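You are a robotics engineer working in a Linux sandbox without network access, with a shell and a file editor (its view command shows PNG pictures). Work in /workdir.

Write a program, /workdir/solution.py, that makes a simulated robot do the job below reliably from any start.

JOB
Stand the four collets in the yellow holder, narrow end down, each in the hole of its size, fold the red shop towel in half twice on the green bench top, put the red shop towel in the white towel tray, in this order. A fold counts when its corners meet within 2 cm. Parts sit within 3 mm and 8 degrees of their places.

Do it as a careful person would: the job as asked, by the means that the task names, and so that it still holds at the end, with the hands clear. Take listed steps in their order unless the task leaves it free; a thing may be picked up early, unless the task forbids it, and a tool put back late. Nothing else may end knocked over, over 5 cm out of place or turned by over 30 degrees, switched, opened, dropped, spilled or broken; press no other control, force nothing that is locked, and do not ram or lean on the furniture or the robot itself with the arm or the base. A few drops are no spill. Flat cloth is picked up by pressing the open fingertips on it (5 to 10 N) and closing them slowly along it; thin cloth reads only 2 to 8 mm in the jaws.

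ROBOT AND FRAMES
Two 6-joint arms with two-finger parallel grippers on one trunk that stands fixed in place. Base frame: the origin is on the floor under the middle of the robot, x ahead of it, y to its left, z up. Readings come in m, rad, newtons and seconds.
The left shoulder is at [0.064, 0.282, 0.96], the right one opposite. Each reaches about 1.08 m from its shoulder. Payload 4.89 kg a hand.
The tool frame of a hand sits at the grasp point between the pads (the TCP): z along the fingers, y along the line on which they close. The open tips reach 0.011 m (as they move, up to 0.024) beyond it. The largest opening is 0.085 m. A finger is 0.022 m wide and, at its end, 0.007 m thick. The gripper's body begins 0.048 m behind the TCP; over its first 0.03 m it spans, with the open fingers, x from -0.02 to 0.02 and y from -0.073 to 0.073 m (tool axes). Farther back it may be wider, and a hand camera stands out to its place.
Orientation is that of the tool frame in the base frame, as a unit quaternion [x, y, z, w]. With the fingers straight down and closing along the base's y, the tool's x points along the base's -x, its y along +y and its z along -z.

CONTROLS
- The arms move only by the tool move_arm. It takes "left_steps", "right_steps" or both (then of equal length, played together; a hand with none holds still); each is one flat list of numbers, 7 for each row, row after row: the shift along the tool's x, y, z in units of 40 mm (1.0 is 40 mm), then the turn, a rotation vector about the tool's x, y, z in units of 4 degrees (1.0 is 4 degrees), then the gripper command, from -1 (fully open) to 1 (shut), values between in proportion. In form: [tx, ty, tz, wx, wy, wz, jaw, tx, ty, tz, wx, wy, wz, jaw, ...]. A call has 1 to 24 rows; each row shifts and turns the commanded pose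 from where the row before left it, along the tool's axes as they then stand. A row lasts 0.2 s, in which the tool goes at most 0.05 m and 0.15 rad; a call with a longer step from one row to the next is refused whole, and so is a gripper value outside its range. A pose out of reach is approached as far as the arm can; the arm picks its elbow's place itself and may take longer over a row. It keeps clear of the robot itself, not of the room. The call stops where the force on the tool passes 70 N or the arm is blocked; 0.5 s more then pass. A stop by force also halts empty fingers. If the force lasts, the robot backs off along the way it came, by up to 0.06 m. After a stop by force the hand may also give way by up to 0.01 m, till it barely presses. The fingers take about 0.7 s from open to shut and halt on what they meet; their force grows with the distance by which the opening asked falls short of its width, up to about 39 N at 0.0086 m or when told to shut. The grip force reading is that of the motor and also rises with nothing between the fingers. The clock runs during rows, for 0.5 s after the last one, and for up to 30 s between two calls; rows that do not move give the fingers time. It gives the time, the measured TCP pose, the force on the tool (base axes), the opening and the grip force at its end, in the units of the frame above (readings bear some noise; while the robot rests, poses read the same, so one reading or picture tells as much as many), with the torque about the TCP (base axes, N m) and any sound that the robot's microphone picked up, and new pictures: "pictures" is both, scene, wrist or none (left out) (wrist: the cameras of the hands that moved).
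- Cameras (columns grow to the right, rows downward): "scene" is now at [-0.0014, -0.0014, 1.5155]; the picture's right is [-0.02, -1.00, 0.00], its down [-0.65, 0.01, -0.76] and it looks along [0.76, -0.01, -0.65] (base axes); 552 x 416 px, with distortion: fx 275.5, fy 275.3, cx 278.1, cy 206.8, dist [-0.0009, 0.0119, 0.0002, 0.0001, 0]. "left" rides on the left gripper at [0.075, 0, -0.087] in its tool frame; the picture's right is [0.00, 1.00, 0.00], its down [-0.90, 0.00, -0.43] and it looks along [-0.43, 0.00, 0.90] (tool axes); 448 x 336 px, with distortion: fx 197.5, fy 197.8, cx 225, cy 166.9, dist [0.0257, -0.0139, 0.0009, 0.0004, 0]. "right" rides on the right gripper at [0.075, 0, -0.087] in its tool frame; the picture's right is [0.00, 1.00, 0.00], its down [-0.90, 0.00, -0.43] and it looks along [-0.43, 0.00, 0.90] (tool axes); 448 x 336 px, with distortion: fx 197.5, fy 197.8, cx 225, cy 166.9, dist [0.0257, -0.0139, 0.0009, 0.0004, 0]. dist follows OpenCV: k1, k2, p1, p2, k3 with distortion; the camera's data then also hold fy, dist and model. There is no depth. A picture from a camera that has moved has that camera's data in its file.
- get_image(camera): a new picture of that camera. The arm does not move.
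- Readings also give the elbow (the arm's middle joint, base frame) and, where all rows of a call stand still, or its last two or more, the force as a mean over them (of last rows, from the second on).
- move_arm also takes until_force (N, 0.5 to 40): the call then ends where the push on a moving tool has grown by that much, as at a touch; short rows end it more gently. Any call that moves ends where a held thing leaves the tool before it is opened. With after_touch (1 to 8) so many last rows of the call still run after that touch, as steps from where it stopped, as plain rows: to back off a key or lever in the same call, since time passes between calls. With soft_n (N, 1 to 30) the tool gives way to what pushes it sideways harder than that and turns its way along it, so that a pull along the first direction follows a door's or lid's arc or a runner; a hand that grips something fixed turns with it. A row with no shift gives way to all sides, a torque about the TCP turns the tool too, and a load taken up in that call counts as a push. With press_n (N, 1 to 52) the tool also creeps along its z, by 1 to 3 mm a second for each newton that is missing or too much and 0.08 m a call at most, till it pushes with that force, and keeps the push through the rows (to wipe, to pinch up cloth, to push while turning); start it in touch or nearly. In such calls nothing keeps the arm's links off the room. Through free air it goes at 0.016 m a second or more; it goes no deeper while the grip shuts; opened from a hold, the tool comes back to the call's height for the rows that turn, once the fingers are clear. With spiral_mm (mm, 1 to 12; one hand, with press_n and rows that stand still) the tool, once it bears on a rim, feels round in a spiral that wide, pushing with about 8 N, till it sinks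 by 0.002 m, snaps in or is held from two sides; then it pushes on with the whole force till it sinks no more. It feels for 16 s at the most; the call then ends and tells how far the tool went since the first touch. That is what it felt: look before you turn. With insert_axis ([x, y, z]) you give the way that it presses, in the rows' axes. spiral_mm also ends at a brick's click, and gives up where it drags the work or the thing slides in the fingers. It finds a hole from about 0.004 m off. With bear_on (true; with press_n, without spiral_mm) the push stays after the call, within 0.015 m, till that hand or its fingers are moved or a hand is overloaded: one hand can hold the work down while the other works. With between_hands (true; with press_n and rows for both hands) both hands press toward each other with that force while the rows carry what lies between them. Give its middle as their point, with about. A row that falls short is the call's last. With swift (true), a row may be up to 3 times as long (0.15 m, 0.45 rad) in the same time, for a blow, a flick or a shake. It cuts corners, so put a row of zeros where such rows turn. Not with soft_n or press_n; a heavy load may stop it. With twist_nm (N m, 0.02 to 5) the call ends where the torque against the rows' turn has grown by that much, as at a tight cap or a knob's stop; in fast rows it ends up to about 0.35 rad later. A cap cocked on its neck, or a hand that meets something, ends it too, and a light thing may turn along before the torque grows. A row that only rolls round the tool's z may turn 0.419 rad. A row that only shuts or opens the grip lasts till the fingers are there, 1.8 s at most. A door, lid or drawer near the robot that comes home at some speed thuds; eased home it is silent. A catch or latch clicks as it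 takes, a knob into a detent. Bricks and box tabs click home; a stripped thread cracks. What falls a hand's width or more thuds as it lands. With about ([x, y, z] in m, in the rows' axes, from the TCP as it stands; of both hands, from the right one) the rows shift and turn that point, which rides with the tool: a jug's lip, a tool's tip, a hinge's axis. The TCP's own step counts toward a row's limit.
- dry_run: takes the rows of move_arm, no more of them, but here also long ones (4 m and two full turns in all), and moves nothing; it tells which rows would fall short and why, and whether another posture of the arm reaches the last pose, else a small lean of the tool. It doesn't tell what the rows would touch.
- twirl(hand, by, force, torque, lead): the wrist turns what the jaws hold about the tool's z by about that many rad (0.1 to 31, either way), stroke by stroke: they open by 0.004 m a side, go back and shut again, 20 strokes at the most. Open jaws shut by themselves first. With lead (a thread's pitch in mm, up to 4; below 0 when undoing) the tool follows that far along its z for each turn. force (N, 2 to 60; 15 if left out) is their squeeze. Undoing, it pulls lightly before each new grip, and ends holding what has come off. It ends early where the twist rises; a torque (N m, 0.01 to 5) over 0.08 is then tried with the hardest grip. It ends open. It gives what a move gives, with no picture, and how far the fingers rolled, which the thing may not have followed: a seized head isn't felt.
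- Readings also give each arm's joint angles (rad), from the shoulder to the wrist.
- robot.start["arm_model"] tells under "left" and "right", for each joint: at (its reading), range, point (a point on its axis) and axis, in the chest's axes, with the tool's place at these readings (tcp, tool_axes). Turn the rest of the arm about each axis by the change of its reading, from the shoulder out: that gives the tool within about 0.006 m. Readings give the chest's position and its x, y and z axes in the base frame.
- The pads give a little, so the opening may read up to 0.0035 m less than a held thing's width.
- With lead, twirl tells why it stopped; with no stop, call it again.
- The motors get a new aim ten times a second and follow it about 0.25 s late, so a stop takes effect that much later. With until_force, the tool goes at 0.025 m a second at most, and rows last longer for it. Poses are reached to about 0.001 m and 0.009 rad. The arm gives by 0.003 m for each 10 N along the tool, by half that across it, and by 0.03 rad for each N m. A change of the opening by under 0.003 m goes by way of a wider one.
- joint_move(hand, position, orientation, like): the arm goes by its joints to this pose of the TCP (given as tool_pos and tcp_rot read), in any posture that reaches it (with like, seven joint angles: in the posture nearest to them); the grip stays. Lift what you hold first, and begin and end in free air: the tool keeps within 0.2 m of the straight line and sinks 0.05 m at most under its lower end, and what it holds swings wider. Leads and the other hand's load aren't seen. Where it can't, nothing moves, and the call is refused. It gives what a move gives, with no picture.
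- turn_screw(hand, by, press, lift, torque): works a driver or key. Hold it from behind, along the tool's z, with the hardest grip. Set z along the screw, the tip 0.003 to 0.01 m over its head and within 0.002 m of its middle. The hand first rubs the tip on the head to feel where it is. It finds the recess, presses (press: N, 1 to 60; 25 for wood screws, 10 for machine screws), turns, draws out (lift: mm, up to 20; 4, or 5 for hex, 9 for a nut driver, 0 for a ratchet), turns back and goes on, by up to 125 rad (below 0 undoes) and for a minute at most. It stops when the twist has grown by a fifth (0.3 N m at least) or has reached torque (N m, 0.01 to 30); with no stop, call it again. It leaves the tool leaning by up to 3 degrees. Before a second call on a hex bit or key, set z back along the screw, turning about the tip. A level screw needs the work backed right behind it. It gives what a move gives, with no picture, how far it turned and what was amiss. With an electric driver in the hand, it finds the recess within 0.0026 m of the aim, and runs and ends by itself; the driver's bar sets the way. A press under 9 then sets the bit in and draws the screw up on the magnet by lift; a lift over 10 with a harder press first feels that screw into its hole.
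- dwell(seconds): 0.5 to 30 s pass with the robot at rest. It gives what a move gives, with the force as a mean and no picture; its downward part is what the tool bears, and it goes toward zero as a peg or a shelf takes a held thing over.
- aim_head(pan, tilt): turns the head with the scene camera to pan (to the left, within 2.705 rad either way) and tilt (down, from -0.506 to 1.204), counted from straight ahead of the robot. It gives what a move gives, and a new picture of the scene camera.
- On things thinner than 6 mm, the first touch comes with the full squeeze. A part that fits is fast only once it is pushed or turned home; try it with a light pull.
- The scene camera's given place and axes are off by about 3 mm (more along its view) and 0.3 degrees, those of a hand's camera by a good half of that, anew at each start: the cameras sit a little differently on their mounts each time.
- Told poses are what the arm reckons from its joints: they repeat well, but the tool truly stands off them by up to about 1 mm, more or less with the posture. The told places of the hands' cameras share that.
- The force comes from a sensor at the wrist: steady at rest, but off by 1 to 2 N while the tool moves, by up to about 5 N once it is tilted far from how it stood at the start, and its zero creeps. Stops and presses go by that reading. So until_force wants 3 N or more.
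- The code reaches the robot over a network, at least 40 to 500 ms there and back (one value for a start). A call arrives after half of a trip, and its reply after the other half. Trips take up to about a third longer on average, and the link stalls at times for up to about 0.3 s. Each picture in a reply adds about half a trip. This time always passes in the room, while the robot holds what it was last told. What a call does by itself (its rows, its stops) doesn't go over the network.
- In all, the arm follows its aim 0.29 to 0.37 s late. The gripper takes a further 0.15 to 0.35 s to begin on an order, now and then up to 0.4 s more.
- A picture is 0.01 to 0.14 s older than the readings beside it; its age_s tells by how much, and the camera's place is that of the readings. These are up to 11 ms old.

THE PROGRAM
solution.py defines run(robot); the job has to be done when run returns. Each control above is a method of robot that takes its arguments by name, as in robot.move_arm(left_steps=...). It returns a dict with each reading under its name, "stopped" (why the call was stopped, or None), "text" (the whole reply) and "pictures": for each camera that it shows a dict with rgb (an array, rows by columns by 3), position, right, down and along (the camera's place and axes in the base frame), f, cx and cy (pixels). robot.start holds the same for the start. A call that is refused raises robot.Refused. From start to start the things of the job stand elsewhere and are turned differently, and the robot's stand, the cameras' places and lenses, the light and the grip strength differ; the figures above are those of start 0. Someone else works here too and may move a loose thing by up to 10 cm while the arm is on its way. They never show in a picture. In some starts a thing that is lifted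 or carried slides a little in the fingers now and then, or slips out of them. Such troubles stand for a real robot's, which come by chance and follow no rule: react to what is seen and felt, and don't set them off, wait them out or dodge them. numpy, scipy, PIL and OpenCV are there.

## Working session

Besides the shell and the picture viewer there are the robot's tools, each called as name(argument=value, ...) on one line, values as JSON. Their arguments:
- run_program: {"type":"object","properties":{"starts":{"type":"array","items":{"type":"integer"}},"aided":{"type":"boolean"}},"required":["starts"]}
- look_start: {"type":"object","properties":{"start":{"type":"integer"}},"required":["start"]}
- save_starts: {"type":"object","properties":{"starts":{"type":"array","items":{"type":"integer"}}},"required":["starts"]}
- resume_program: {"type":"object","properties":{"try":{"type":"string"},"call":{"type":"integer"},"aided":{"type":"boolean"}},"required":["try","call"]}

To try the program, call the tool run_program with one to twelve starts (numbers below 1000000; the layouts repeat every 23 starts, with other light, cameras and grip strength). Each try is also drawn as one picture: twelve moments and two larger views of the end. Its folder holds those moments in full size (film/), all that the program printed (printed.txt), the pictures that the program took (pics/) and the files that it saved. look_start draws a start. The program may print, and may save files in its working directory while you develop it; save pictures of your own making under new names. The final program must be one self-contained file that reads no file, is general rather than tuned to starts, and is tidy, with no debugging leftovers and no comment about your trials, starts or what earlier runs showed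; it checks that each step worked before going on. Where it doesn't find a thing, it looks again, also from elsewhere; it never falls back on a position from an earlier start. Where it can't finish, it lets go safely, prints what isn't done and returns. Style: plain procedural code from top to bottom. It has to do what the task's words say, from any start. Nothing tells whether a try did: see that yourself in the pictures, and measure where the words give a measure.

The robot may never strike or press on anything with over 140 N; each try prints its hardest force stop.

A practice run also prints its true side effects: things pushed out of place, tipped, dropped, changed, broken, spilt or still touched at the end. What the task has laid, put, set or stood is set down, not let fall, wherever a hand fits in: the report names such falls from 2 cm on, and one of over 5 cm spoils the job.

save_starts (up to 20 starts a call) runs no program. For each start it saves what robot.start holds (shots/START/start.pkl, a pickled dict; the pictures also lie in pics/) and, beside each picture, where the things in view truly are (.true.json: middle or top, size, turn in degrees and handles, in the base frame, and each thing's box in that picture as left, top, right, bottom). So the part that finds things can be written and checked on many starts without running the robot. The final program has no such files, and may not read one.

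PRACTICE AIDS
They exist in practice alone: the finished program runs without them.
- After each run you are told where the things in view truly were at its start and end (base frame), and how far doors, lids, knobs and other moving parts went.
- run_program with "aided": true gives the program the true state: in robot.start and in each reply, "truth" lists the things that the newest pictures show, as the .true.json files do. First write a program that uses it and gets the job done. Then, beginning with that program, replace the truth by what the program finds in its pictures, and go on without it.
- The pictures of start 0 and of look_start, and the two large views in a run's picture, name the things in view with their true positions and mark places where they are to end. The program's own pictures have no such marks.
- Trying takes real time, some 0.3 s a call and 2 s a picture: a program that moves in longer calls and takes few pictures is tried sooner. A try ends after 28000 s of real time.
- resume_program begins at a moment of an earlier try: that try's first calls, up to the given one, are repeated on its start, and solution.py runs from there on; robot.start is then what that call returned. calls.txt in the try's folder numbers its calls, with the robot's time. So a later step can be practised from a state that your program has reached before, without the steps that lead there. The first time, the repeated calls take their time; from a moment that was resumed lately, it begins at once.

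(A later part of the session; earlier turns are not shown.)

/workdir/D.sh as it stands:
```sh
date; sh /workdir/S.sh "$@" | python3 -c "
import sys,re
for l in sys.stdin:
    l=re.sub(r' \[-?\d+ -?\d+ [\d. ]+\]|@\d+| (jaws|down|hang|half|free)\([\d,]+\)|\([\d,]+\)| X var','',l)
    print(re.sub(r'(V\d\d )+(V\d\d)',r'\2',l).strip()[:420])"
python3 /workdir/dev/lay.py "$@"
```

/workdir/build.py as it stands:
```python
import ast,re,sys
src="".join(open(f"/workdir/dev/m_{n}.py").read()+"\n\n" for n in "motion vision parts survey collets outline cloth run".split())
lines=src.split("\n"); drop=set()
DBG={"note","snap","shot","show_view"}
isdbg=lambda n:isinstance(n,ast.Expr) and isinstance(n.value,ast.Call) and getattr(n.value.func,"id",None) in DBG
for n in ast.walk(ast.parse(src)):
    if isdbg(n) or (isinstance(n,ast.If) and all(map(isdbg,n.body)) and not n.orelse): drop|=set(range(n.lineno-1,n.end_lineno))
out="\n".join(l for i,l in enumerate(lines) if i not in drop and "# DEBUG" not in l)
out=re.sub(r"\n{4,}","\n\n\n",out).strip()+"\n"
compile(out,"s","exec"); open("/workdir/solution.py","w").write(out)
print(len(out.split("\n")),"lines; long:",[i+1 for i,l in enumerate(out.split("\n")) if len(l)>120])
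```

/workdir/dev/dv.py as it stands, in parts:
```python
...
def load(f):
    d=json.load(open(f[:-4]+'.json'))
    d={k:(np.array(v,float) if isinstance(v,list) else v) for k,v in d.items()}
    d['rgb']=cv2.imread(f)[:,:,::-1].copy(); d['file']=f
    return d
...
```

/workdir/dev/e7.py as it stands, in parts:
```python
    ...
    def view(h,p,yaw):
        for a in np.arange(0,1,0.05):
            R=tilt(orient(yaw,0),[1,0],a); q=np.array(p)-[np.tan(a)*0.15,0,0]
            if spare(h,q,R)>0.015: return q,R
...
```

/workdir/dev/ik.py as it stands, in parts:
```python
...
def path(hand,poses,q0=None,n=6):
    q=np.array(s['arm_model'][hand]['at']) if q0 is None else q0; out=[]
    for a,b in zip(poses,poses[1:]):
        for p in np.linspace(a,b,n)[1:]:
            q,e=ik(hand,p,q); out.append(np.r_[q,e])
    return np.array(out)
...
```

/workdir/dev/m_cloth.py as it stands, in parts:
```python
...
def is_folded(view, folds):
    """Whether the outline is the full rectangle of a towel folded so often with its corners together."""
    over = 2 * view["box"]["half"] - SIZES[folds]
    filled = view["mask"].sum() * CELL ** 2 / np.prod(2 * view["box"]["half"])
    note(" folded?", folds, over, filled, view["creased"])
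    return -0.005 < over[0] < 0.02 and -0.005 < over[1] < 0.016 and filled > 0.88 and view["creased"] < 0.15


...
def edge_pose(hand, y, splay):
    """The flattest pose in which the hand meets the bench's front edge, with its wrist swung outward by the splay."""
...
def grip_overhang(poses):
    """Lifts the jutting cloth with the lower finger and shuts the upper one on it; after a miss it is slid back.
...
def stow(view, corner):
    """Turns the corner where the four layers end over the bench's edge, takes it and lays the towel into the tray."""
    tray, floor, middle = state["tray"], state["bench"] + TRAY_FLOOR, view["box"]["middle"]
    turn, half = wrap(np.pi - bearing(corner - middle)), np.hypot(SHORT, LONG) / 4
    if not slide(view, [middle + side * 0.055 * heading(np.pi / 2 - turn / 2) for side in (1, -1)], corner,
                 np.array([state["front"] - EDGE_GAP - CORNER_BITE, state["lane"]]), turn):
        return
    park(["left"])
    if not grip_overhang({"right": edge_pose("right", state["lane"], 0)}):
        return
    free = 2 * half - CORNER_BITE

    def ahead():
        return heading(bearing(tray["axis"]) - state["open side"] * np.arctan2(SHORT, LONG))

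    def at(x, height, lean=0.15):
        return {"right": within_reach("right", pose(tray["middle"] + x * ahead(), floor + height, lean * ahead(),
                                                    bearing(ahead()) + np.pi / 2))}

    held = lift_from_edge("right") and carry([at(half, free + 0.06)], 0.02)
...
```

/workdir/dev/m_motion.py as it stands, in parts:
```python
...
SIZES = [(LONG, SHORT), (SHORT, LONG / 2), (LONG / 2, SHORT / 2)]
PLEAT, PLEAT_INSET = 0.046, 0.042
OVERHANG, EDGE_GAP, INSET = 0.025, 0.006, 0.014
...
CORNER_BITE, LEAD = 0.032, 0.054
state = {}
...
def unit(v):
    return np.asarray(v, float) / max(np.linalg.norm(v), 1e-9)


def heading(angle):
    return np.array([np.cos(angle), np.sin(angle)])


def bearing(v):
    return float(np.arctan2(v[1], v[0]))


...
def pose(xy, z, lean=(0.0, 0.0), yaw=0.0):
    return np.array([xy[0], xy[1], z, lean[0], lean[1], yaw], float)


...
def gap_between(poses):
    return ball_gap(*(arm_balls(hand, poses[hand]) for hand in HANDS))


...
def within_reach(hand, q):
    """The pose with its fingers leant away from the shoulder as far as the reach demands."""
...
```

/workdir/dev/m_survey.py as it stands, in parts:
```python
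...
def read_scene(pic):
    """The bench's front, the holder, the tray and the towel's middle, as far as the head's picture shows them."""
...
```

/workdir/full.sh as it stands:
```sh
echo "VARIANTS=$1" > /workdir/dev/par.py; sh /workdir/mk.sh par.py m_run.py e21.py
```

```bash
cd /workdir/dev && cat > ik2.py <<'E'
from ik import *
np.set_printoptions(precision=2,suppress=True,linewidth=200)
S.state.update(bench=0.74)
for st in range(23):
    s0=pickle.load(open(f'/workdir/shots/{st}/start.pkl','rb'))
    tr=S.read_scene(s0['pictures']['scene']).get('tray')
    if tr is None: print(st,None); continue
    mid=tr['middle']; yaw=S.bearing(tr['axis'])
    res=[]
    for side,g in ((1,1),(-1,1),(-1,-1)):
        half=np.hypot(S.SHORT,S.LONG)/4; free=2*half-0.032; ah=S.heading(yaw-side*np.arctan2(S.SHORT,S.LONG))
        at=lambda x,h,l=0.15:S.within_reach('right',S.pose(mid+x*ah,0.744+h,l*ah,S.bearing(ah)+g*np.pi/2))
        P=[S.pose((0.56,-0.25),1.0),S.pose((0.77,-0.05),1.01,(0.15,0),g*np.pi/2),at(half,free+0.06),at(half-0.025,free-0.01,0.4),at(half-0.65*free,0.5*free,0.7),at(0.044-half,0.045,0.8),at(0.038-half,0.02,0.7)]
        o=path('right',P,n=4)[3:]
        res.append(f"j7 {o[:,6].min():.2f}..{o[:,6].max():.2f} j5 {o[:,4].max():.2f} l {np.linalg.norm(P[2][3:5]):.2f}")
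    print(st,mid,round(np.degrees(yaw)),' | '.join(res))
E
timeout 500 python3 ik2.py
```

```text
0 [ 0.85 -0.49] 31 j7 -1.76..-1.42 j5 3.56 l 0.23 | j7 -3.44..-1.80 j5 2.08 l 0.15 | j7 -0.30..1.34 j5 2.08 l 0.15
1 [ 0.92 -0.44] 22 j7 -1.51..-1.36 j5 3.42 l 0.48 | j7 -3.07..-1.73 j5 2.32 l 0.28 | j7 0.07..1.41 j5 2.32 l 0.28
2 [ 0.92 -0.46] 18 j7 -1.47..-1.34 j5 3.40 l 0.48 | j7 -3.00..-1.72 j5 2.37 l 0.32 | j7 0.14..1.43 j5 2.37 l 0.32
3 [ 0.86 -0.29] -16 j7 -1.10..-0.48 j5 2.72 l 0.15 | j7 -1.99..-1.47 j5 3.45 l 0.27 | j7 1.15..1.67 j5 3.45 l 0.27
4 [ 0.87 -0.45] 5 j7 -1.28..-1.18 j5 3.37 l 0.27 | j7 -2.71..-1.65 j5 2.82 l 0.22 | j7 0.43..1.50 j5 2.82 l 0.22
5 [ 0.78 -0.33] 0 j7 -1.19..-0.87 j5 3.28 l 0.15 | j7 -2.45..-1.56 j5 3.27 l 0.15 | j7 0.69..1.58 j5 3.27 l 0.15
6 [ 0.82 -0.34] 5 j7 -1.23..-1.02 j5 3.34 l 0.15 | j7 -2.57..-1.60 j5 3.07 l 0.15 | j7 0.57..1.54 j5 3.07 l 0.15
7 [ 0.91 -0.43] -18 j7 -1.14..-0.66 j5 2.84 l 0.34 | j7 -2.13..-1.52 j5 3.28 l 0.44 | j7 1.01..1.62 j5 3.28 l 0.44
8 [ 0.79 -0.48] 0 j7 -1.27..-1.14 j5 3.48 l 0.15 | j7 -2.74..-1.63 j5 2.94 l 0.15 | j7 0.40..1.51 j5 2.94 l 0.15
9 [ 0.83 -0.36] 6 j7 -1.24..-1.06 j5 3.36 l 0.15 | j7 -2.61..-1.61 j5 3.01 l 0.15 | j7 0.53..1.53 j5 3.01 l 0.15
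10 [ 0.83 -0.47] -9 j7 -1.21..-0.93 j5 3.26 l 0.15 | j7 -2.47..-1.58 j5 3.17 l 0.15 | j7 0.67..1.56 j5 3.17 l 0.15
11 [ 0.91 -0.44] 24 j7 -1.55..-1.37 j5 3.45 l 0.44 | j7 -3.15..-1.74 j5 2.26 l 0.24 | j7 -0.01..1.40 j5 2.26 l 0.24
12 [ 0.93 -0.42] -17 j7 -1.14..-0.66 j5 2.80 l 0.38 | j7 -2.11..-1.52 j5 3.26 l 0.48 | j7 1.03..1.63 j5 3.26 l 0.48
13 [ 0.82 -0.47] -27 j7 -1.11..-0.50 j5 2.84 l 0.15 | j7 -2.05..-1.49 j5 3.52 l 0.15 | j7 1.09..1.65 j5 3.52 l 0.15
14 [ 0.88 -0.41] 9 j7 -1.29..-1.20 j5 3.36 l 0.31 | j7 -2.73..-1.65 j5 2.78 l 0.25 | j7 0.41..1.49 j5 2.78 l 0.25
15 [ 0.81 -0.24] -10 j7 -1.10..-0.49 j5 2.81 l 0.15 | j7 -2.04..-1.48 j5 3.50 l 0.15 | j7 1.10..1.66 j5 3.50 l 0.15
16 [ 0.88 -0.35] 2 j7 -1.22..-0.98 j5 3.20 l 0.27 | j7 -2.48..-1.59 j5 3.06 l 0.30 | j7 0.67..1.55 j5 3.06 l 0.30
17 None
18 [ 0.81 -0.33] -25 j7 -1.06..-0.29 j5 2.59 l 0.15 | j7 -1.86..-1.44 j5 3.60 l 0.15 | j7 1.28..1.70 j5 3.60 l 0.15
19 [ 0.93 -0.31] -4 j7 -1.17..-0.79 j5 2.90 l 0.47 | j7 -2.23..-1.54 j5 3.15 l 0.56 | j7 0.91..1.60 j5 3.15 l 0.56
20 [ 0.9  -0.34] -23 j7 -1.08..-0.39 j5 2.53 l 0.25 | j7 -1.89..-1.45 j5 3.41 l 0.44 | j7 1.25..1.69 j5 3.41 l 0.44
21 [ 0.92 -0.42] 22 j7 -1.49..-1.35 j5 3.41 l 0.48 | j7 -3.05..-1.72 j5 2.33 l 0.32 | j7 0.10..1.42 j5 2.33 l 0.32
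22 [ 0.92 -0.37] -8 j7 -1.17..-0.80 j5 2.96 l 0.39 | j7 -2.26..-1.55 j5 3.17 l 0.43 | j7 0.88..1.60 j5 3.17 l 0.43
```

```bash
cd /workdir && python3 - <<'E'
p='dev/m_cloth.py'; s=open(p).read()
s=s.replace('''    if not grip_overhang({"right": edge_pose("right", state["lane"], 0)}):
        return
    free = 2 * half - CORNER_BITE
''','''    side, free = state["open side"], 2 * half - CORNER_BITE
    if not grip_overhang({"right": edge_pose("right", state["lane"], 0) * [1, 1, 1, 1, 1, side]}):
        return
''')
s=s.replace('''bearing(tray["axis"]) - state["open side"] * np.arctan2''','''bearing(tray["axis"]) - side * np.arctan2''')
s=s.replace('''bearing(ahead()) + np.pi / 2))}''','''bearing(ahead()) + side * np.pi / 2))}''')
s=s.replace('''    return -0.005 < over[0] < 0.02 and -0.005 < over[1] < 0.016 and filled > 0.88 and view["creased"] < 0.15
''','''    return all(over > -0.005) and all(over < OVERSIZE[folds]) and filled > 0.86 and view["creased"] < 0.15
''')
open(p,'w').write(s)
p='dev/m_motion.py'; s=open(p).read()
s=s.replace('''PLEAT, PLEAT_INSET =''','''OVERSIZE = {1: (0.018, 0.015), 2: (0.023, 0.014)}
PLEAT, PLEAT_INSET =''')
open(p,'w').write(s)
E
python3 build.py; cd dev; cat > ik3.py <<'E'
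from ik import *
S.state.update(bench=0.74)
for st in range(23):
    s0=pickle.load(open(f'/workdir/shots/{st}/start.pkl','rb'))
    f=S.read_scene(s0['pictures']['scene']); tr=f.get('tray')
    if tr is None: continue
    mid=tr['middle']; yaw=S.bearing(tr['axis']); res=[]
    for side in (1,-1):
        half=np.hypot(S.SHORT,S.LONG)/4; free=2*half-0.032; ah=S.heading(yaw-side*np.arctan2(S.SHORT,S.LONG))
        r=S.within_reach('right',S.pose(mid+half*ah,0.744+free+0.06,0.15*ah,S.bearing(ah)+side*np.pi/2))
        way=S.unit(mid-[0.75,max(0,mid[1]+0.36)+0.1])
        l=S.within_reach('left',S.pose(mid-0.33*way,0.99,0.6*way,S.bearing(way)))
        res.append(round(S.gap_between({'left':l,'right':r}),3))
    print(st,res,end='; ')
E
python3 ik3.py; cd ..; sh full.sh '[dict(MOVES=24)]'
```

```text
1536 lines; long: [496, 498, 510, 514, 537, 566, 613, 812, 924, 927, 931, 1087, 1125, 1138, 1224, 1245, 1278, 1299, 1411, 1412, 1425, 1430, 1472]
0 [np.float64(0.285), np.float64(0.186)]; 1 [np.float64(0.287), np.float64(0.174)]; 2 [np.float64(0.288), np.float64(0.172)]; 3 [np.float64(0.362), np.float64(0.227)]; 4 [np.float64(0.306), np.float64(0.194)]; 5 [np.float64(0.346), np.float64(0.197)]; 6 [np.float64(0.345), np.float64(0.196)]; 7 [np.float64(0.331), np.float64(0.223)]; 8 [np.float64(0.341), np.float64(0.197)]; 9 [np.float64(0.346), np.float64(0.197)]; 10 [np.float64(0.324), np.float64(0.213)]; 11 [np.float64(0.291), np.float64(0.176)]; 12 [np.float64(0.332), np.float64(0.222)]; 13 [np.float64(0.361), np.float64(0.244)]; 14 [np.float64(0.317), np.float64(0.189)]; 15 [np.float64(0.356), np.float64(0.214)]; 16 [np.float64(0.339), np.float64(0.197)]; 18 [np.float64(0.364), np.float64(0.243)]; 19 [np.float64(0.33), np.float64(0.196)]; 20 [np.float64(0.357), np.float64(0.24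)]; 21 [np.float64(0.289), np.float64(0.17)]; 22 [np.float64(0.334), np.float64(0.208)]; 
```

run_program(starts=[38,39,40,41,42,43,44,45], aided=true)

```text
start 38: the program ran to its end; ended at 733 s after 401 calls; force stops 0; side effects: none; picture: runs/045_start38/film.png
truly, at the start (base frame, m): large collet middle [0.915, 0.49, 0.763], turned -46.0 degrees; medium collet middle [0.909, 0.383, 0.76], turned -51.0 degrees; small collet middle [0.717, 0.488, 0.757], turned 31.0 degrees; tiny collet middle [0.848, 0.375, 0.756], turned -143.0 degrees; red shop towel middle [0.906, 0.045, 0.759], its own corners [[0.88, -0.001, 0.741], [0.973, -0.064, 0.776], [0.894, -0.008, 0.783], [0.828, 0.183, 0.741]], 24% lying open; green bench top top [0.97, 0.0, 0.74], turned -90.0 degrees; white towel tray top [0.817, -0.247, 0.744], turned -100.0 degrees; white towel tray middle [0.817, -0.247, 0.755], turned -100.0 degrees
truly, at the end (base frame, m): large collet middle [0.875, 0.301, 0.769], turned -91.0 degrees; medium collet middle [0.819, 0.301, 0.766], turned 42.0 degrees; small collet middle [0.768, 0.3, 0.763], turned -154.0 degrees; tiny collet middle [0.722, 0.3, 0.762], turned 162.0 degrees; red shop towel middle [0.817, -0.247, 0.748], its own corners [[0.73, -0.157, 0.748], [0.732, -0.147, 0.745], [0.757, -0.155, 0.747], [0.741, -0.161, 0.747]], 28% lying open; green bench top top [0.97, 0.0, 0.74], turned -90.0 degrees; white towel tray top [0.817, -0.247, 0.744], turned -100.0 degrees
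Done: the collets stand in the holder and the folded towel lies in the tray.

start 39: the program ran to its end; ended at 559 s after 297 calls; force stops 0; side effects: none; picture: runs/045_start39/film.png
truly, at the start (base frame, m): large collet middle [0.874, 0.371, 0.763], turned 82.0 degrees; medium collet middle [0.708, 0.319, 0.76], turned 106.0 degrees; small collet middle [0.753, 0.432, 0.757], turned 132.0 degrees; tiny collet middle [0.846, 0.155, 0.756], turned -38.0 degrees; red shop towel middle [0.901, -0.074, 0.758], its own corners [[0.9, -0.118, 0.741], [1.02, -0.142, 0.775], [0.942, -0.122, 0.782], [0.754, 0.026, 0.741]], 26% lying open; green bench top top [0.97, -0.1, 0.74], turned -90.0 degrees; white towel tray top [0.89, -0.356, 0.744], turned -87.0 degrees; white towel tray middle [0.89, -0.356, 0.755], turned -87.0 degrees
truly, at the end (base frame, m): large collet middle [0.875, 0.2, 0.769], turned 81.0 degrees; medium collet middle [0.82, 0.199, 0.766], turned 166.0 degrees; small collet middle [0.768, 0.199, 0.763], turned 178.0 degrees; tiny collet middle [0.721, 0.199, 0.762], turned -98.0 degrees; red shop towel middle [0.888, -0.359, 0.747], its own corners [[0.792, -0.43, 0.747], [0.793, -0.436, 0.748], [0.79, -0.428, 0.75], [0.792, -0.435, 0.745]], 27% lying open; green bench top top [0.97, -0.1, 0.74], turned -90.0 degrees; white towel tray top [0.89, -0.356, 0.744], turned -87.0 degrees
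Done: the collets stand in the holder and the folded towel lies in the tray.

start 40: the program ran to its end; ended at 559 s after 297 calls; force stops 0; side effects: none; picture: runs/045_start40/film.png
truly, at the start (base frame, m): large collet middle [0.753, 0.215, 0.763], turned 171.0 degrees; medium collet middle [0.768, 0.427, 0.76], turned 85.0 degrees; small collet middle [0.858, 0.2, 0.757], turned 27.0 degrees; tiny collet middle [0.953, 0.193, 0.756], turned -96.0 degrees; red shop towel middle [0.836, -0.11, 0.758], its own corners [[0.812, -0.15, 0.741], [0.906, -0.213, 0.776], [0.931, -0.112, 0.741], [0.747, 0.008, 0.741]], 30% lying open; green bench top top [0.97, -0.15, 0.74], turned -90.0 degrees; white towel tray top [0.771, -0.506, 0.744], turned -90.0 degrees; white towel tray middle [0.771, -0.506, 0.755], turned -90.0 degrees
truly, at the end (base frame, m): large collet middle [0.875, 0.151, 0.769], turned -114.0 degrees; medium collet middle [0.819, 0.149, 0.766], turned 142.0 degrees; small collet middle [0.767, 0.15, 0.763], turned -139.0 degrees; tiny collet middle [0.722, 0.149, 0.762], turned -141.0 degrees; red shop towel middle [0.772, -0.506, 0.747], its own corners [[0.675, -0.577, 0.747], [0.677, -0.578, 0.748], [0.674, -0.57, 0.75], [0.669, -0.578, 0.745]], 26% lying open; green bench top top [0.97, -0.15, 0.74], turned -90.0 degrees; white towel tray top [0.771, -0.506, 0.744], turned -90.0 degrees; white towel tray middle [0.771, -0.506, 0.755], turned -90.0 degrees
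Done: the collets stand in the holder and the folded towel lies in the tray.

start 41: the program ran to its end; ended at 585 s after 316 calls; force stops 0; side effects: none; picture: runs/045_start41/film.png
truly, at the start (base frame, m): large collet middle [0.757, 0.229, 0.763], turned 123.0 degrees; medium collet middle [0.926, 0.413, 0.76], turned 175.0 degrees; small collet middle [0.778, 0.498, 0.757], turned -77.0 degrees; tiny collet middle [0.732, 0.347, 0.756], turned 135.0 degrees; red shop towel middle [0.915, -0.02, 0.757], its own corners [[0.912, -0.066, 0.741], [1.027, -0.073, 0.777], [1.039, 0.062, 0.741], [0.775, 0.072, 0.741]], 34% lying open; green bench top top [0.97, 0.0, 0.74], turned -90.0 degrees; white towel tray top [0.817, -0.337, 0.744], turned -115.0 degrees; white towel tray middle [0.817, -0.337, 0.755], turned -115.0 degrees
truly, at the end (base frame, m): large collet middle [0.875, 0.3, 0.769], turned -162.0 degrees; medium collet middle [0.819, 0.3, 0.766], turned 175.0 degrees; small collet middle [0.768, 0.3, 0.763], turned -76.0 degrees; tiny collet middle [0.721, 0.3, 0.762], turned 135.0 degrees; red shop towel middle [0.815, -0.337, 0.747], its own corners [[0.697, -0.361, 0.747], [0.698, -0.365, 0.748], [0.697, -0.357, 0.749], [0.695, -0.364, 0.745]], 27% lying open; green bench top top [0.97, 0.0, 0.74], turned -90.0 degrees; white towel tray top [0.817, -0.337, 0.744], turned -115.0 degrees
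Done: the collets stand in the holder and the folded towel lies in the tray.

start 42: the program ran to its end; ended at 656 s after 317 calls; force stops 0; side effects: none; picture: runs/045_start42/film.png
truly, at the start (base frame, m): large collet middle [0.978, 0.421, 0.763], turned -88.0 degrees; medium collet middle [0.668, 0.467, 0.76], turned -99.0 degrees; small collet middle [0.754, 0.389, 0.757], turned -158.0 degrees; tiny collet middle [0.965, 0.37, 0.756], turned 79.0 degrees; red shop towel middle [0.897, -0.038, 0.757], its own corners [[0.889, -0.089, 0.741], [1.0, -0.121, 0.776], [0.992, -0.047, 0.741], [0.811, 0.114, 0.741]], 29% lying open; white towel tray top [0.929, -0.308, 0.744], turned -95.0 degrees; white towel tray middle [0.929, -0.308, 0.755], turned -95.0 degrees
truly, at the end (base frame, m): large collet middle [0.876, 0.302, 0.769], turned -133.0 degrees; medium collet middle [0.82, 0.299, 0.766], turned -53.0 degrees; small collet middle [0.769, 0.3, 0.763], turned -31.0 degrees; tiny collet middle [0.723, 0.301, 0.762], turned 33.0 degrees; red shop towel middle [0.924, -0.313, 0.748], its own corners [[0.822, -0.375, 0.747], [0.821, -0.38, 0.748], [0.82, -0.373, 0.749], [0.822, -0.378, 0.745]], 27% lying open; green bench top top [0.97, 0.0, 0.74], turned -90.0 degrees; white towel tray top [0.929, -0.308, 0.744], turned -95.0 degrees
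Done: the collets stand in the holder and the folded towel lies in the tray.

start 43: the program ran to its end; ended at 634 s after 331 calls; force stops 0; side effects: none; picture: runs/045_start43/film.png
truly, at the start (base frame, m): large collet middle [0.794, 0.436, 0.763], turned 134.0 degrees; medium collet middle [0.756, 0.316, 0.76], turned 79.0 degrees; small collet middle [0.894, 0.323, 0.757], turned -140.0 degrees; tiny collet middle [0.693, 0.493, 0.756], turned -129.0 degrees; red shop towel middle [0.88, 0.026, 0.756], its own corners [[0.865, -0.017, 0.741], [0.968, -0.067, 0.776], [0.996, 0.022, 0.741], [0.806, 0.141, 0.741]], 31% lying open; green bench top top [0.97, -0.05, 0.74], turned -90.0 degrees; white towel tray top [0.909, -0.337, 0.744], turned -113.0 degrees
truly, at the end (base frame, m): large collet middle [0.875, 0.249, 0.769], turned 89.0 degrees; medium collet middle [0.82, 0.25, 0.766], turned 64.0 degrees; small collet middle [0.767, 0.25, 0.763], turned -124.0 degrees; tiny collet middle [0.722, 0.25, 0.762], turned 168.0 degrees; red shop towel middle [0.893, -0.331, 0.748], its own corners [[0.779, -0.357, 0.76], [0.778, -0.362, 0.764], [0.779, -0.353, 0.765], [0.791, -0.352, 0.745]], 27% lying open; green bench top top [0.97, -0.05, 0.74], turned -90.0 degrees; white towel tray top [0.909, -0.337, 0.744], turned -113.0 degrees
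Done: the collets stand in the holder and the folded towel lies in the tray.

start 44: the program ran to its end; ended at 981 s after 520 calls; force stops 0; side effects: none; picture: runs/045_start44/film.png
truly, at the start (base frame, m): large collet middle [0.811, 0.421, 0.763], turned 17.0 degrees; medium collet middle [0.709, 0.192, 0.76], turned 67.0 degrees; small collet middle [0.751, 0.352, 0.757], turned -70.0 degrees; tiny collet middle [0.842, 0.325, 0.756], turned -92.0 degrees; red shop towel middle [0.855, -0.075, 0.76], its own corners [[0.864, -0.117, 0.741], [0.985, -0.098, 0.774], [0.937, -0.051, 0.741], [0.7, 0.0, 0.741]], 25% lying open; green bench top top [0.97, -0.05, 0.74], turned -90.0 degrees; white towel tray top [0.918, -0.422, 0.744], turned -68.0 degrees; white towel tray middle [0.918, -0.422, 0.755], turned -68.0 degrees
truly, at the end (base frame, m): large collet middle [0.876, 0.251, 0.769], turned -29.0 degrees; medium collet middle [0.821, 0.25, 0.766], turned -143.0 degrees; small collet middle [0.767, 0.249, 0.763], turned -26.0 degrees; tiny collet middle [0.722, 0.251, 0.762], turned -107.0 degrees; red shop towel middle [0.913, -0.427, 0.747], its own corners [[0.847, -0.524, 0.75], [0.851, -0.531, 0.745], [0.85, -0.528, 0.747], [0.855, -0.533, 0.747]], 27% lying open; green bench top top [0.97, -0.05, 0.74], turned -90.0 degrees; white towel tray top [0.918, -0.422, 0.744], turned -68.0 degrees
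Done: the collets stand in the holder and the folded towel lies in the tray.

start 45: the program ran to its end; ended at 561 s after 286 calls; force stops 0; side effects: none; picture: runs/045_start45/film.png
truly, at the start (base frame, m): large collet middle [0.685, 0.308, 0.763], turned -104.0 degrees; medium collet middle [0.917, 0.393, 0.76], turned 59.0 degrees; small collet middle [0.947, 0.224, 0.757], turned 111.0 degrees; tiny collet middle [0.797, 0.384, 0.756], turned 39.0 degrees; red shop towel middle [0.818, -0.012, 0.757], its own corners [[0.808, -0.067, 0.741], [0.925, -0.065, 0.775], [0.918, 0.037, 0.741], [0.679, 0.053, 0.741]], 31% lying open; green bench top top [0.97, -0.05, 0.74], turned -90.0 degrees; white towel tray top [0.912, -0.377, 0.744], turned -98.0 degrees; white towel tray middle [0.912, -0.377, 0.755], turned -98.0 degrees
truly, at the end (base frame, m): large collet middle [0.875, 0.251, 0.769], turned -44.0 degrees; medium collet middle [0.819, 0.251, 0.766], turned 14.0 degrees; small collet middle [0.768, 0.251, 0.763], turned 110.0 degrees; tiny collet middle [0.722, 0.251, 0.762], turned 39.0 degrees; red shop towel middle [0.904, -0.381, 0.748], its own corners [[0.797, -0.435, 0.746], [0.798, -0.44, 0.748], [0.795, -0.431, 0.75], [0.797, -0.44, 0.745]], 27% lying open; green bench top top [0.97, -0.05, 0.74], turned -90.0 degrees; white towel tray top [0.912, -0.377, 0.744], turned -98.0 degrees
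Done: the collets stand in the holder and the folded towel lies in the tray.
```

```bash
cd /workdir && sh D.sh 045
```

```text
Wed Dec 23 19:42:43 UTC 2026
045_start38 0 !!96:slip right small  !!188:slip V12 follow [-0.002 -0.001] 0.0 5878.0 V13 DONE t 727
045_start39 0 V10 follow [-0.002 0.004] 6.9388e-18 4682.0 V11 DONE t 552
045_start40 0 V10 follow [-0.003 0.001] 0.0 2948.0 V11 DONE t 553
045_start41 0 V12 follow [-0. 0.002] 0.0 5833.0 V13 DONE t 580
045_start42 0 V10 follow [-0.003 0.006] 0.0 4927.0 V11 DONE t 649
045_start43 0 V02 pinchl1.6/29 V12 follow [-0.007 0.01 ] 0.0 4881.0 V13 DONE t 627
045_start44 0 V08 pinchl6.8/4 V21 follow [-0.004 0.001] 0.0 4330.0 V22 DONE t 975
045_start45 0 V09 follow [-0.003 0.005] -2.7755e-17 5002.0 V10 DONE t 555
v0  38 f1   0,-19  -8,-8  |f2   0,-21 -11,-5   -7,4   |jaws   2,-18  -9,-1   -6,8   |tray  -2,-26 -11,-12 -10,0   z [5 7 7 8] max 27
v0  39 f1  -4,1    -3,2   |f2  -4,-1    7,-1    8,1   |jaws   4,-2    0,7     6,1   |tray   1,-5   -1,1     4,-6  z [ 5  7  8 10] max 9
v0  40 f1   0,-8   -3,4   |f2  -1,7     7,3     7,6   |jaws  -3,0    -3,6     1,0   |tray  -5,-3   -8,-2   -2,-9  z [ 5  7  8 10] max 11
v0  41 f1  -3,2    -3,1   |f2  -4,-2    4,0     4,1   |jaws   3,-1    0,5     5,0   |tray   0,-4   -3,-1    3,-7  z [5 7 8 9] max 8
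v0  42 f1  -3,2    -2,4   |f2  -4,-1    6,-3    6,1   |jaws   5,0     3,7     6,2   |tray   1,-3    0,2     4,-4  z [5 7 8 9] max 7
v0  43 f1   0,-1    0,3   |f2  -1,-1   10,-1    7,1   |jaws  14,18   10,25   15,19  |tray   5,12    2,16    7,9   z [ 5 20 24 25] max 25
v0  44 f1  -4,2    -2,-1  |f2  -3,-2    7,2     6,1   |jaws   3,-2   -2,7     4,0   |tray   1,-3   -4,2     4,-7  z [ 5  7  7 10] max 12
v0  45 f1  -6,2    -2,0   |f2  -6,-1    4,1     1,-1  |jaws   6,-2    1,4     7,0   |tray   2,-5   -1,0     6,-7  z [ 5  6  8 10] max 10
mean     -2,-2   -3,1   |     -3,-3    4,0     4,2   |      4,-1    0,7     5,4   |      0,-4   -3,1     2,-4 
std       2,7     2,4   |      2,7     6,2     5,2   |      5,9     5,7     6,6   |      3,10    4,7     5,6  
```

```bash
cd /workdir && sh S.sh 045_start38 045_start43 045_start44; cat cr.sh; cat dev/dbg.py | head -80; grep -n "tip\|forces\|gripped\| T " runs/045_start38/log.txt | tail -40 | cut -c1-260
```

```text
045_start38 X var 0 !!96:slip right small  !!188:slip V01@135 V02@146 V03@171 V04@196 V05@207 V06@235 free(12,19) V07@273(12,19) [6 14 0.96 0.0472] V08@284(11,20) [8 12 0.97 0.0495] V09@295(11,21) [8 11 0.96 0.0482] jaws(12,20) down(55) free(26) V10@332(26) [18 5 0.95 0.0996] V11@343(26) [19 7 0.93 0.141] V12@354(27) [16 7 0.94 0.045] jaws(30) follow [-0.002 -0.001] 0.0 5878.0 hang(31) half(32) down(32) free(27) V13@395(27) [21 5 0.96 0.0228] DONE t 727
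045_start43 X var 0 V01@95 V02@106 pinchl1.6/29 V03@120 V04@130 V05@158 V06@169 free(2,4) V07@207(2,4) [3 7 0.97 0.0248] V08@218(2,4) [4 8 0.97 0.0247] V09@229(2,4) [4 7 0.96 0.0381] jaws(2,5) down(47) free(11) V10@263(11) [11 3 0.97 0.021] V11@274(10) [11 4 0.97 0.022] V12@285(9) [10 7 0.96 0.0228] jaws(35) follow [-0.007 0.01 ] 0.0 4881.0 hang(33) half(33) down(33) free(25) V13@325(25) [14 6 0.97 0.0257] DONE t 627
045_start44 X var 0 V01@88 V02@113 V03@124 free(9,3) V04@162(9,3) [6 8 0.97 0.0223] V05@173(9,3) [4 8 0.97 0.0299] V06@184(9,4) [4 9 0.97 0.053] jaws(9,3) down(51) free(10) V07@218(10) [12 4 0.95 0.034] V08@229(9) [12 1 0.95 0.342] pinchl6.8/4 V09@249 V10@274 V11@299 V12@310 V13@320 V14@345 V15@356 free(2,5) V16@394(2,5) [5 7 0.98 0.0345] V17@405(2,4) [5 6 0.98 0.0262] V18@416(2,5) [5 6 0.98 0.0295] jaws(2,5) down(49) free(11) V19@450(11) [10 6 0.97 0.0224] V20@461(11) [11 4 0.97 0.0212] V21@472(11) [11 6 0.97 0.0247] jaws(11) follow [-0.004 0.001] 0.0 4330.0 hang(11) half(11) down(11) free(12) V22@514(12) [14 5 0.97 0.024] DONE t 975
# cr.sh dirs... : stack their crops
python3 - "$@" <<'P'
import cv2,numpy as np,sys,glob
cv2.imwrite('/workdir/v/a.png',np.vstack([cv2.imread(f) for a in sys.argv[1:] for f in sorted(glob.glob(f'/workdir/runs/{a}/crops.png' if '_' in a else f'/workdir/runs/{a}*/crops.png'))]))
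P


import time, json, re, pickle
np.set_printoptions(precision=3, suppress=True, linewidth=200)
def log(*a):
    with open("log.txt","a") as f: print("%.0f"%state["reading"]["time"],*a,file=f)
def note(*a): log(re.sub(r'np.float\d\d|array|[(),]','',re.sub(r'(\.\d{4})\d+',r'\1',' '.join(map(str,a)))))
class Counting:
    def __init__(s,r): s.r=r; s.n=0; s.start=r.start; s.Refused=r.Refused
    def __getattr__(s,k):
        def f(**a):
            s.n+=1; out=getattr(s.r,k)(**a)
            state.setdefault("T",{}).update({x["name"]:x for x in out.get("truth",[])})
            return out
        return f
def begin(robot, saved=None):
    state.update(bench=0.74, tried=[], folds=0, dragged=False, met=set(), collets={}); state["camera error"]={}
    if saved: state.update(pickle.load(open(saved,"rb")))
    state.update(robot=Counting(robot), reading=robot.start)
    if "left_tool_pos" not in robot.start: dwell(0.5)
    state["jaws"] = {h: (opening(h) if opening(h) > 0.012 else 0) for h in HANDS}
def keep(tag):
    pickle.dump({k:v for k,v in state.items() if k not in ("robot","reading")},open(f"state_{tag}.pkl","wb"))
def true_corners():
    t=state.get("T",{}).get("red shop towel")
    return np.array(t["own_corners"]) if t else np.zeros((4,3))
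def mism(C):
    D=np.linalg.norm(C[:,None]-C,axis=2)*1000
    return "d "+" ".join("%.0f"%D[i,j] for i,j in((0,3),(1,2),(0,1),(2,3),(0,2),(1,3)))
def mm(C): return " ".join("%.0f,%.0f,%.0f"%tuple(1000*(c-[0,0,0.74])) for c in C)
CROPS=[]
def snap(tag,*cams,size=1):
    for cam in cams:
        im=np.asarray(picture(cam)["rgb"])[:,:,::-1]
        if size==0: continue
        im=cv2.resize(im[130:250,145:305] if size==1 else im,(240,180),interpolation=cv2.INTER_CUBIC if size==1 else cv2.INTER_AREA)
        cv2.putText(im,"%.0f %s"%(state["reading"]["time"],tag),(2,12),0,0.45,(255,0,255),1); CROPS.append(im)
        c=CROPS+[CROPS[0]*0]*(-len(CROPS)%8)
        cv2.imwrite("crops.png",np.vstack([np.hstack(c[i:i+8]) for i in range(0,len(c),8)]))
    C=true_corners(); log("   T",tag,mm(C),mism(C))
VIEWS=[0]
def show_view(view,pics):
    C=true_corners(); VIEWS[0]+=1; tag="%02d"%VIEWS[0]
    ims=[chart(p,0.742) for p in pics]
    left=(chart_points(0)[...,1]>state["towel"][1])&ims[0][1]|~ims[1][1]
    im=np.ascontiguousarray(np.where(left[...,None],ims[0][0],ims[1][0]).astype(np.uint8))
    P=lambda xy:tuple(np.round(to_cells(xy)).astype(int).tolist())
    for k in view["corners"]:
        if k["doubt"]<8: cv2.putText(im,"%.1f"%k["doubt"],P(k["tip"]-0.015*k["inward"]+[0,0.015]),0,0.4,(0,0,0),1)
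    for k,c in enumerate(C): cv2.circle(im,P(c),2,(0,0,255),-1)
    a=to_cells([1.14,(state["lane"] if abs(state["lane"]-state["towel"][1])<0.15 else state["towel"][1])+0.27]).astype(int)
    cv2.imwrite(f"ov_{tag}.png",im[a[1]:a[1]+380,a[0]:a[0]+360,::-1]); keep(tag)
    log("VIEW",tag,"call",state["robot"].n,"area %.2f"%(view["mask"].sum()*CELL**2/SHORT/LONG),(2000*view["box"]["half"]).round(),mm(C),mism(C))
_play=play
def play(tracks, widths, **o):
    r=_play(tracks, widths, **o)
    off={h:np.linalg.norm((where(h)-t[-1])[:3]) for h,t in tracks.items()}
    if (r and "until_force" not in o) or (not r and max(off.values())>0.006 and "press_n" not in o): note("  !!",r and r[:75],[round(v,3) for v in off.values()],[where(h) for h in tracks],"gap %.3f"%gap_between({h:where(h) for h in HANDS}))
    return r
def shot(tag):
    snap(tag,"right",size=2)
    pic=picture("left"); q=where("right"); u,v=project(pic,(np.r_[state["tray"]["middle"],0.74]+q[:3])/2).astype(int)
    u=np.clip(u,100,448-100); v=np.clip(v,75,336-75)
    im=cv2.resize(np.asarray(pic["rgb"])[v-75:v+75,u-100:u+100,::-1][::-1,::-1],(240,180),interpolation=cv2.INTER_CUBIC); CROPS.append(im)
    c=CROPS+[CROPS[0]*0]*(-len(CROPS)%8)
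    cv2.imwrite("crops.png",np.vstack([np.hstack(c[i:i+8]) for i in range(0,len(c),8)]))
57:299    T jaws 859,4,1 991,-4,1 798,91,25 573,178,9 d 335 216 132 242 109 456
58:301 gripped [0.002 21.7]
61:359    T jaws 752,-114,33 572,99,5 938,287,5 1077,54,2 d 367 411 280 271 443 507
62:360 gripped [0.002 22.3]
67:435    T jaws 979,-58,1 995,233,2 584,224,12 607,-60,1 d 372 411 291 285 485 486
68:437 gripped [0.002 21.5 0.0 17.7]
72:488    T jaws 981,-58,1 1000,235,2 587,224,6 587,-65,1 d 394 413 294 289 485 510
73:490 gripped [0.002 21.6 0.002 21.7]
74:504  tip [0.643 0.223] [[0.629 0.235] 0.6]
75:504  tip [ 0.643 -0.063] [[ 0.629 -0.064] 1.0]
76:504    T target 630,-63,1 630,234,1 798,224,182 800,-64,181 d 248 247 297 288 379 387
77:509  tip [0.629 0.228] [[0.628 0.235] 0.6]
78:509  tip [ 0.629 -0.058] [[ 0.628 -0.064] 1.4]
79:511  forces [0.6 0.3 0. ] [-0.4  0.3  0.2]
80:511    T down 630,-67,1 619,230,1 651,228,32 652,-58,29 d 37 45 297 286 297 291
81:516    T free 629,-67,1 619,230,1 638,230,3 637,-59,5 d 12 19 297 289 297 290
91:578    T jaws 584,184,6 883,192,1 883,172,2 591,175,8 d 12 20 299 292 299 293
92:588 gripped [0.0028 22.4 0.0028 5.3]
93:592  tip [0.825 0.179] [[0.836 0.2  ] 0.9]
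94:592  tip [ 0.825 -0.019] [[ 0.855 -0.007] 3.6]
95:592    T target 709,183,134 838,198,1 839,177,2 710,174,125 d 13 21 186 178 185 180
96:596  tip [0.836 0.195] [[0.839 0.2  ] 1.5]
97:596  tip [ 0.854 -0.002] []
98:598  forces [-0.5  0.   0.4] [-0.7 -0.3 -0.1]
99:598    T down 818,200,44 845,199,1 845,178,2 818,191,35 d 13 21 51 45 55 44
100:602    T free 838,203,4 845,199,1 845,178,2 834,194,3 d 10 21 9 19 26 12
110:667    T jaws 573,77,24 576,87,19 589,99,11 582,80,17 d 12 19 12 21 30 9
111:672 gripped [0.0048 13.5]
113:691    T hang 897,-337,312 905,-327,309 915,-322,292 901,-334,302 d 11 20 13 21 31 11
114:698    T half 789,-222,138 799,-214,133 815,-215,120 797,-223,128 d 13 21 14 21 32 10
115:703  forces [-0.1  1.5  1.3]
116:703    T down 740,-172,49 749,-165,45 766,-165,32 748,-173,40 d 12 21 12 21 32 9
117:708    T free 730,-157,8 732,-147,5 757,-155,7 741,-161,7 d 12 26 11 17 27 17
```

```bash
cd /workdir && sed -n 60,90p runs/045_start38/log.txt | cut -c1-240; sh cr.sh 045_start38 045_start43; python3 - <<'E'
import cv2,numpy as np
cv2.imwrite('/workdir/v/b.png',np.hstack([cv2.imread(f'/workdir/runs/045_start38/ov_{k:02d}.png') for k in (4,5,6,7)]))
E
```

```text
343 slide [[-0.047  0.012  0.     0.     0.     0.215]] [0.0013]
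359    T jaws 752,-114,33 572,99,5 938,287,5 1077,54,2 d 367 411 280 271 443 507
360 gripped [0.002 22.3]
388 VIEW 04 call 196 area 0.96 [429. 287.] 971,-134,1 1126,103,2 772,266,29 619,44,1 d 394 391 283 271 448 510
401 slide [[-0.083 -0.035  0.     0.     0.     0.563] [ 0.005 -0.061  0.     0.     0.     0.563]] [0.0011 0.0018]
404 VIEW 05 call 207 area 0.97 [416. 296.] 994,-98,1 1067,187,2 656,242,1 635,-52,1 d 362 415 294 295 479 494
419 slide [[-0.072 -0.011  0.     0.     0.     0.078] [-0.055 -0.011  0.     0.     0.     0.078]] [0.0015 0.0023]
435    T jaws 979,-58,1 995,233,2 584,224,12 607,-60,1 d 372 411 291 285 485 486
437 gripped [0.002 21.5 0.0 17.7]
454 slide [[0.06 0.   0.   0.   0.   0.  ] [0.06 0.   0.   0.   0.   0.  ]] [0.0024 0.0032]
458 VIEW 06 call 235 area 0.89 [370. 301.] 980,-60,1 1003,234,2 638,224,1 635,-62,1 d 345 365 295 286 445 472
471 slide [[-0.053  0.     0.     0.     0.     0.009] [-0.051  0.     0.     0.     0.     0.009]] [0.0014 0.0018]
488    T jaws 981,-58,1 1000,235,2 587,224,6 587,-65,1 d 394 413 294 289 485 510
490 gripped [0.002 21.6 0.002 21.7]
504  tip [0.643 0.223] [[0.629 0.235] 0.6]
504  tip [ 0.643 -0.063] [[ 0.629 -0.064] 1.0]
504    T target 630,-63,1 630,234,1 798,224,182 800,-64,181 d 248 247 297 288 379 387
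509  tip [0.629 0.228] [[0.628 0.235] 0.6]
509  tip [ 0.629 -0.058] [[ 0.628 -0.064] 1.4]
511  forces [0.6 0.3 0. ] [-0.4  0.3  0.2]
511    T down 630,-67,1 619,230,1 651,228,32 652,-58,29 d 37 45 297 286 297 291
516    T free 629,-67,1 619,230,1 638,230,3 637,-59,5 d 12 19 297 289 297 290
518 VIEW 07 call 273 area 0.53 [299. 215.] 629,-67,1 619,230,1 638,230,3 637,-59,5 d 12 19 297 289 297 290
518  folded? 1 [0.006 0.014] 0.9639 0.0472
532 slide [[ 0.135 -0.004  0.     0.     0.    -0.8  ] [ 0.009 -0.004  0.     0.     0.    -0.8  ]] [0.0019 0.0026]
536 VIEW 08 call 284 area 0.53 [301. 213.] 621,41,1 825,259,1 839,245,3 632,40,3 d 11 20 299 291 299 292
536  folded? 1 [0.008 0.012] 0.9667 0.0495
550 slide [[ 0.064  0.002  0.     0.     0.    -0.801] [-0.061  0.002  0.     0.     0.    -0.801]] [0.0023 0.0035]
553 VIEW 09 call 295 area 0.52 [301. 212.] 649,178,1 948,186,1 948,165,2 657,170,3 d 11 21 299 291 299 291
553  folded? 1 [0.008 0.011] 0.9631 0.0482
565 slide [[-0.067  0.007  0.    -0.001 -0.    -0.005] [-0.068  0.007  0.     0.001  0.    -0.005]] [0.0038 0.0038]
```

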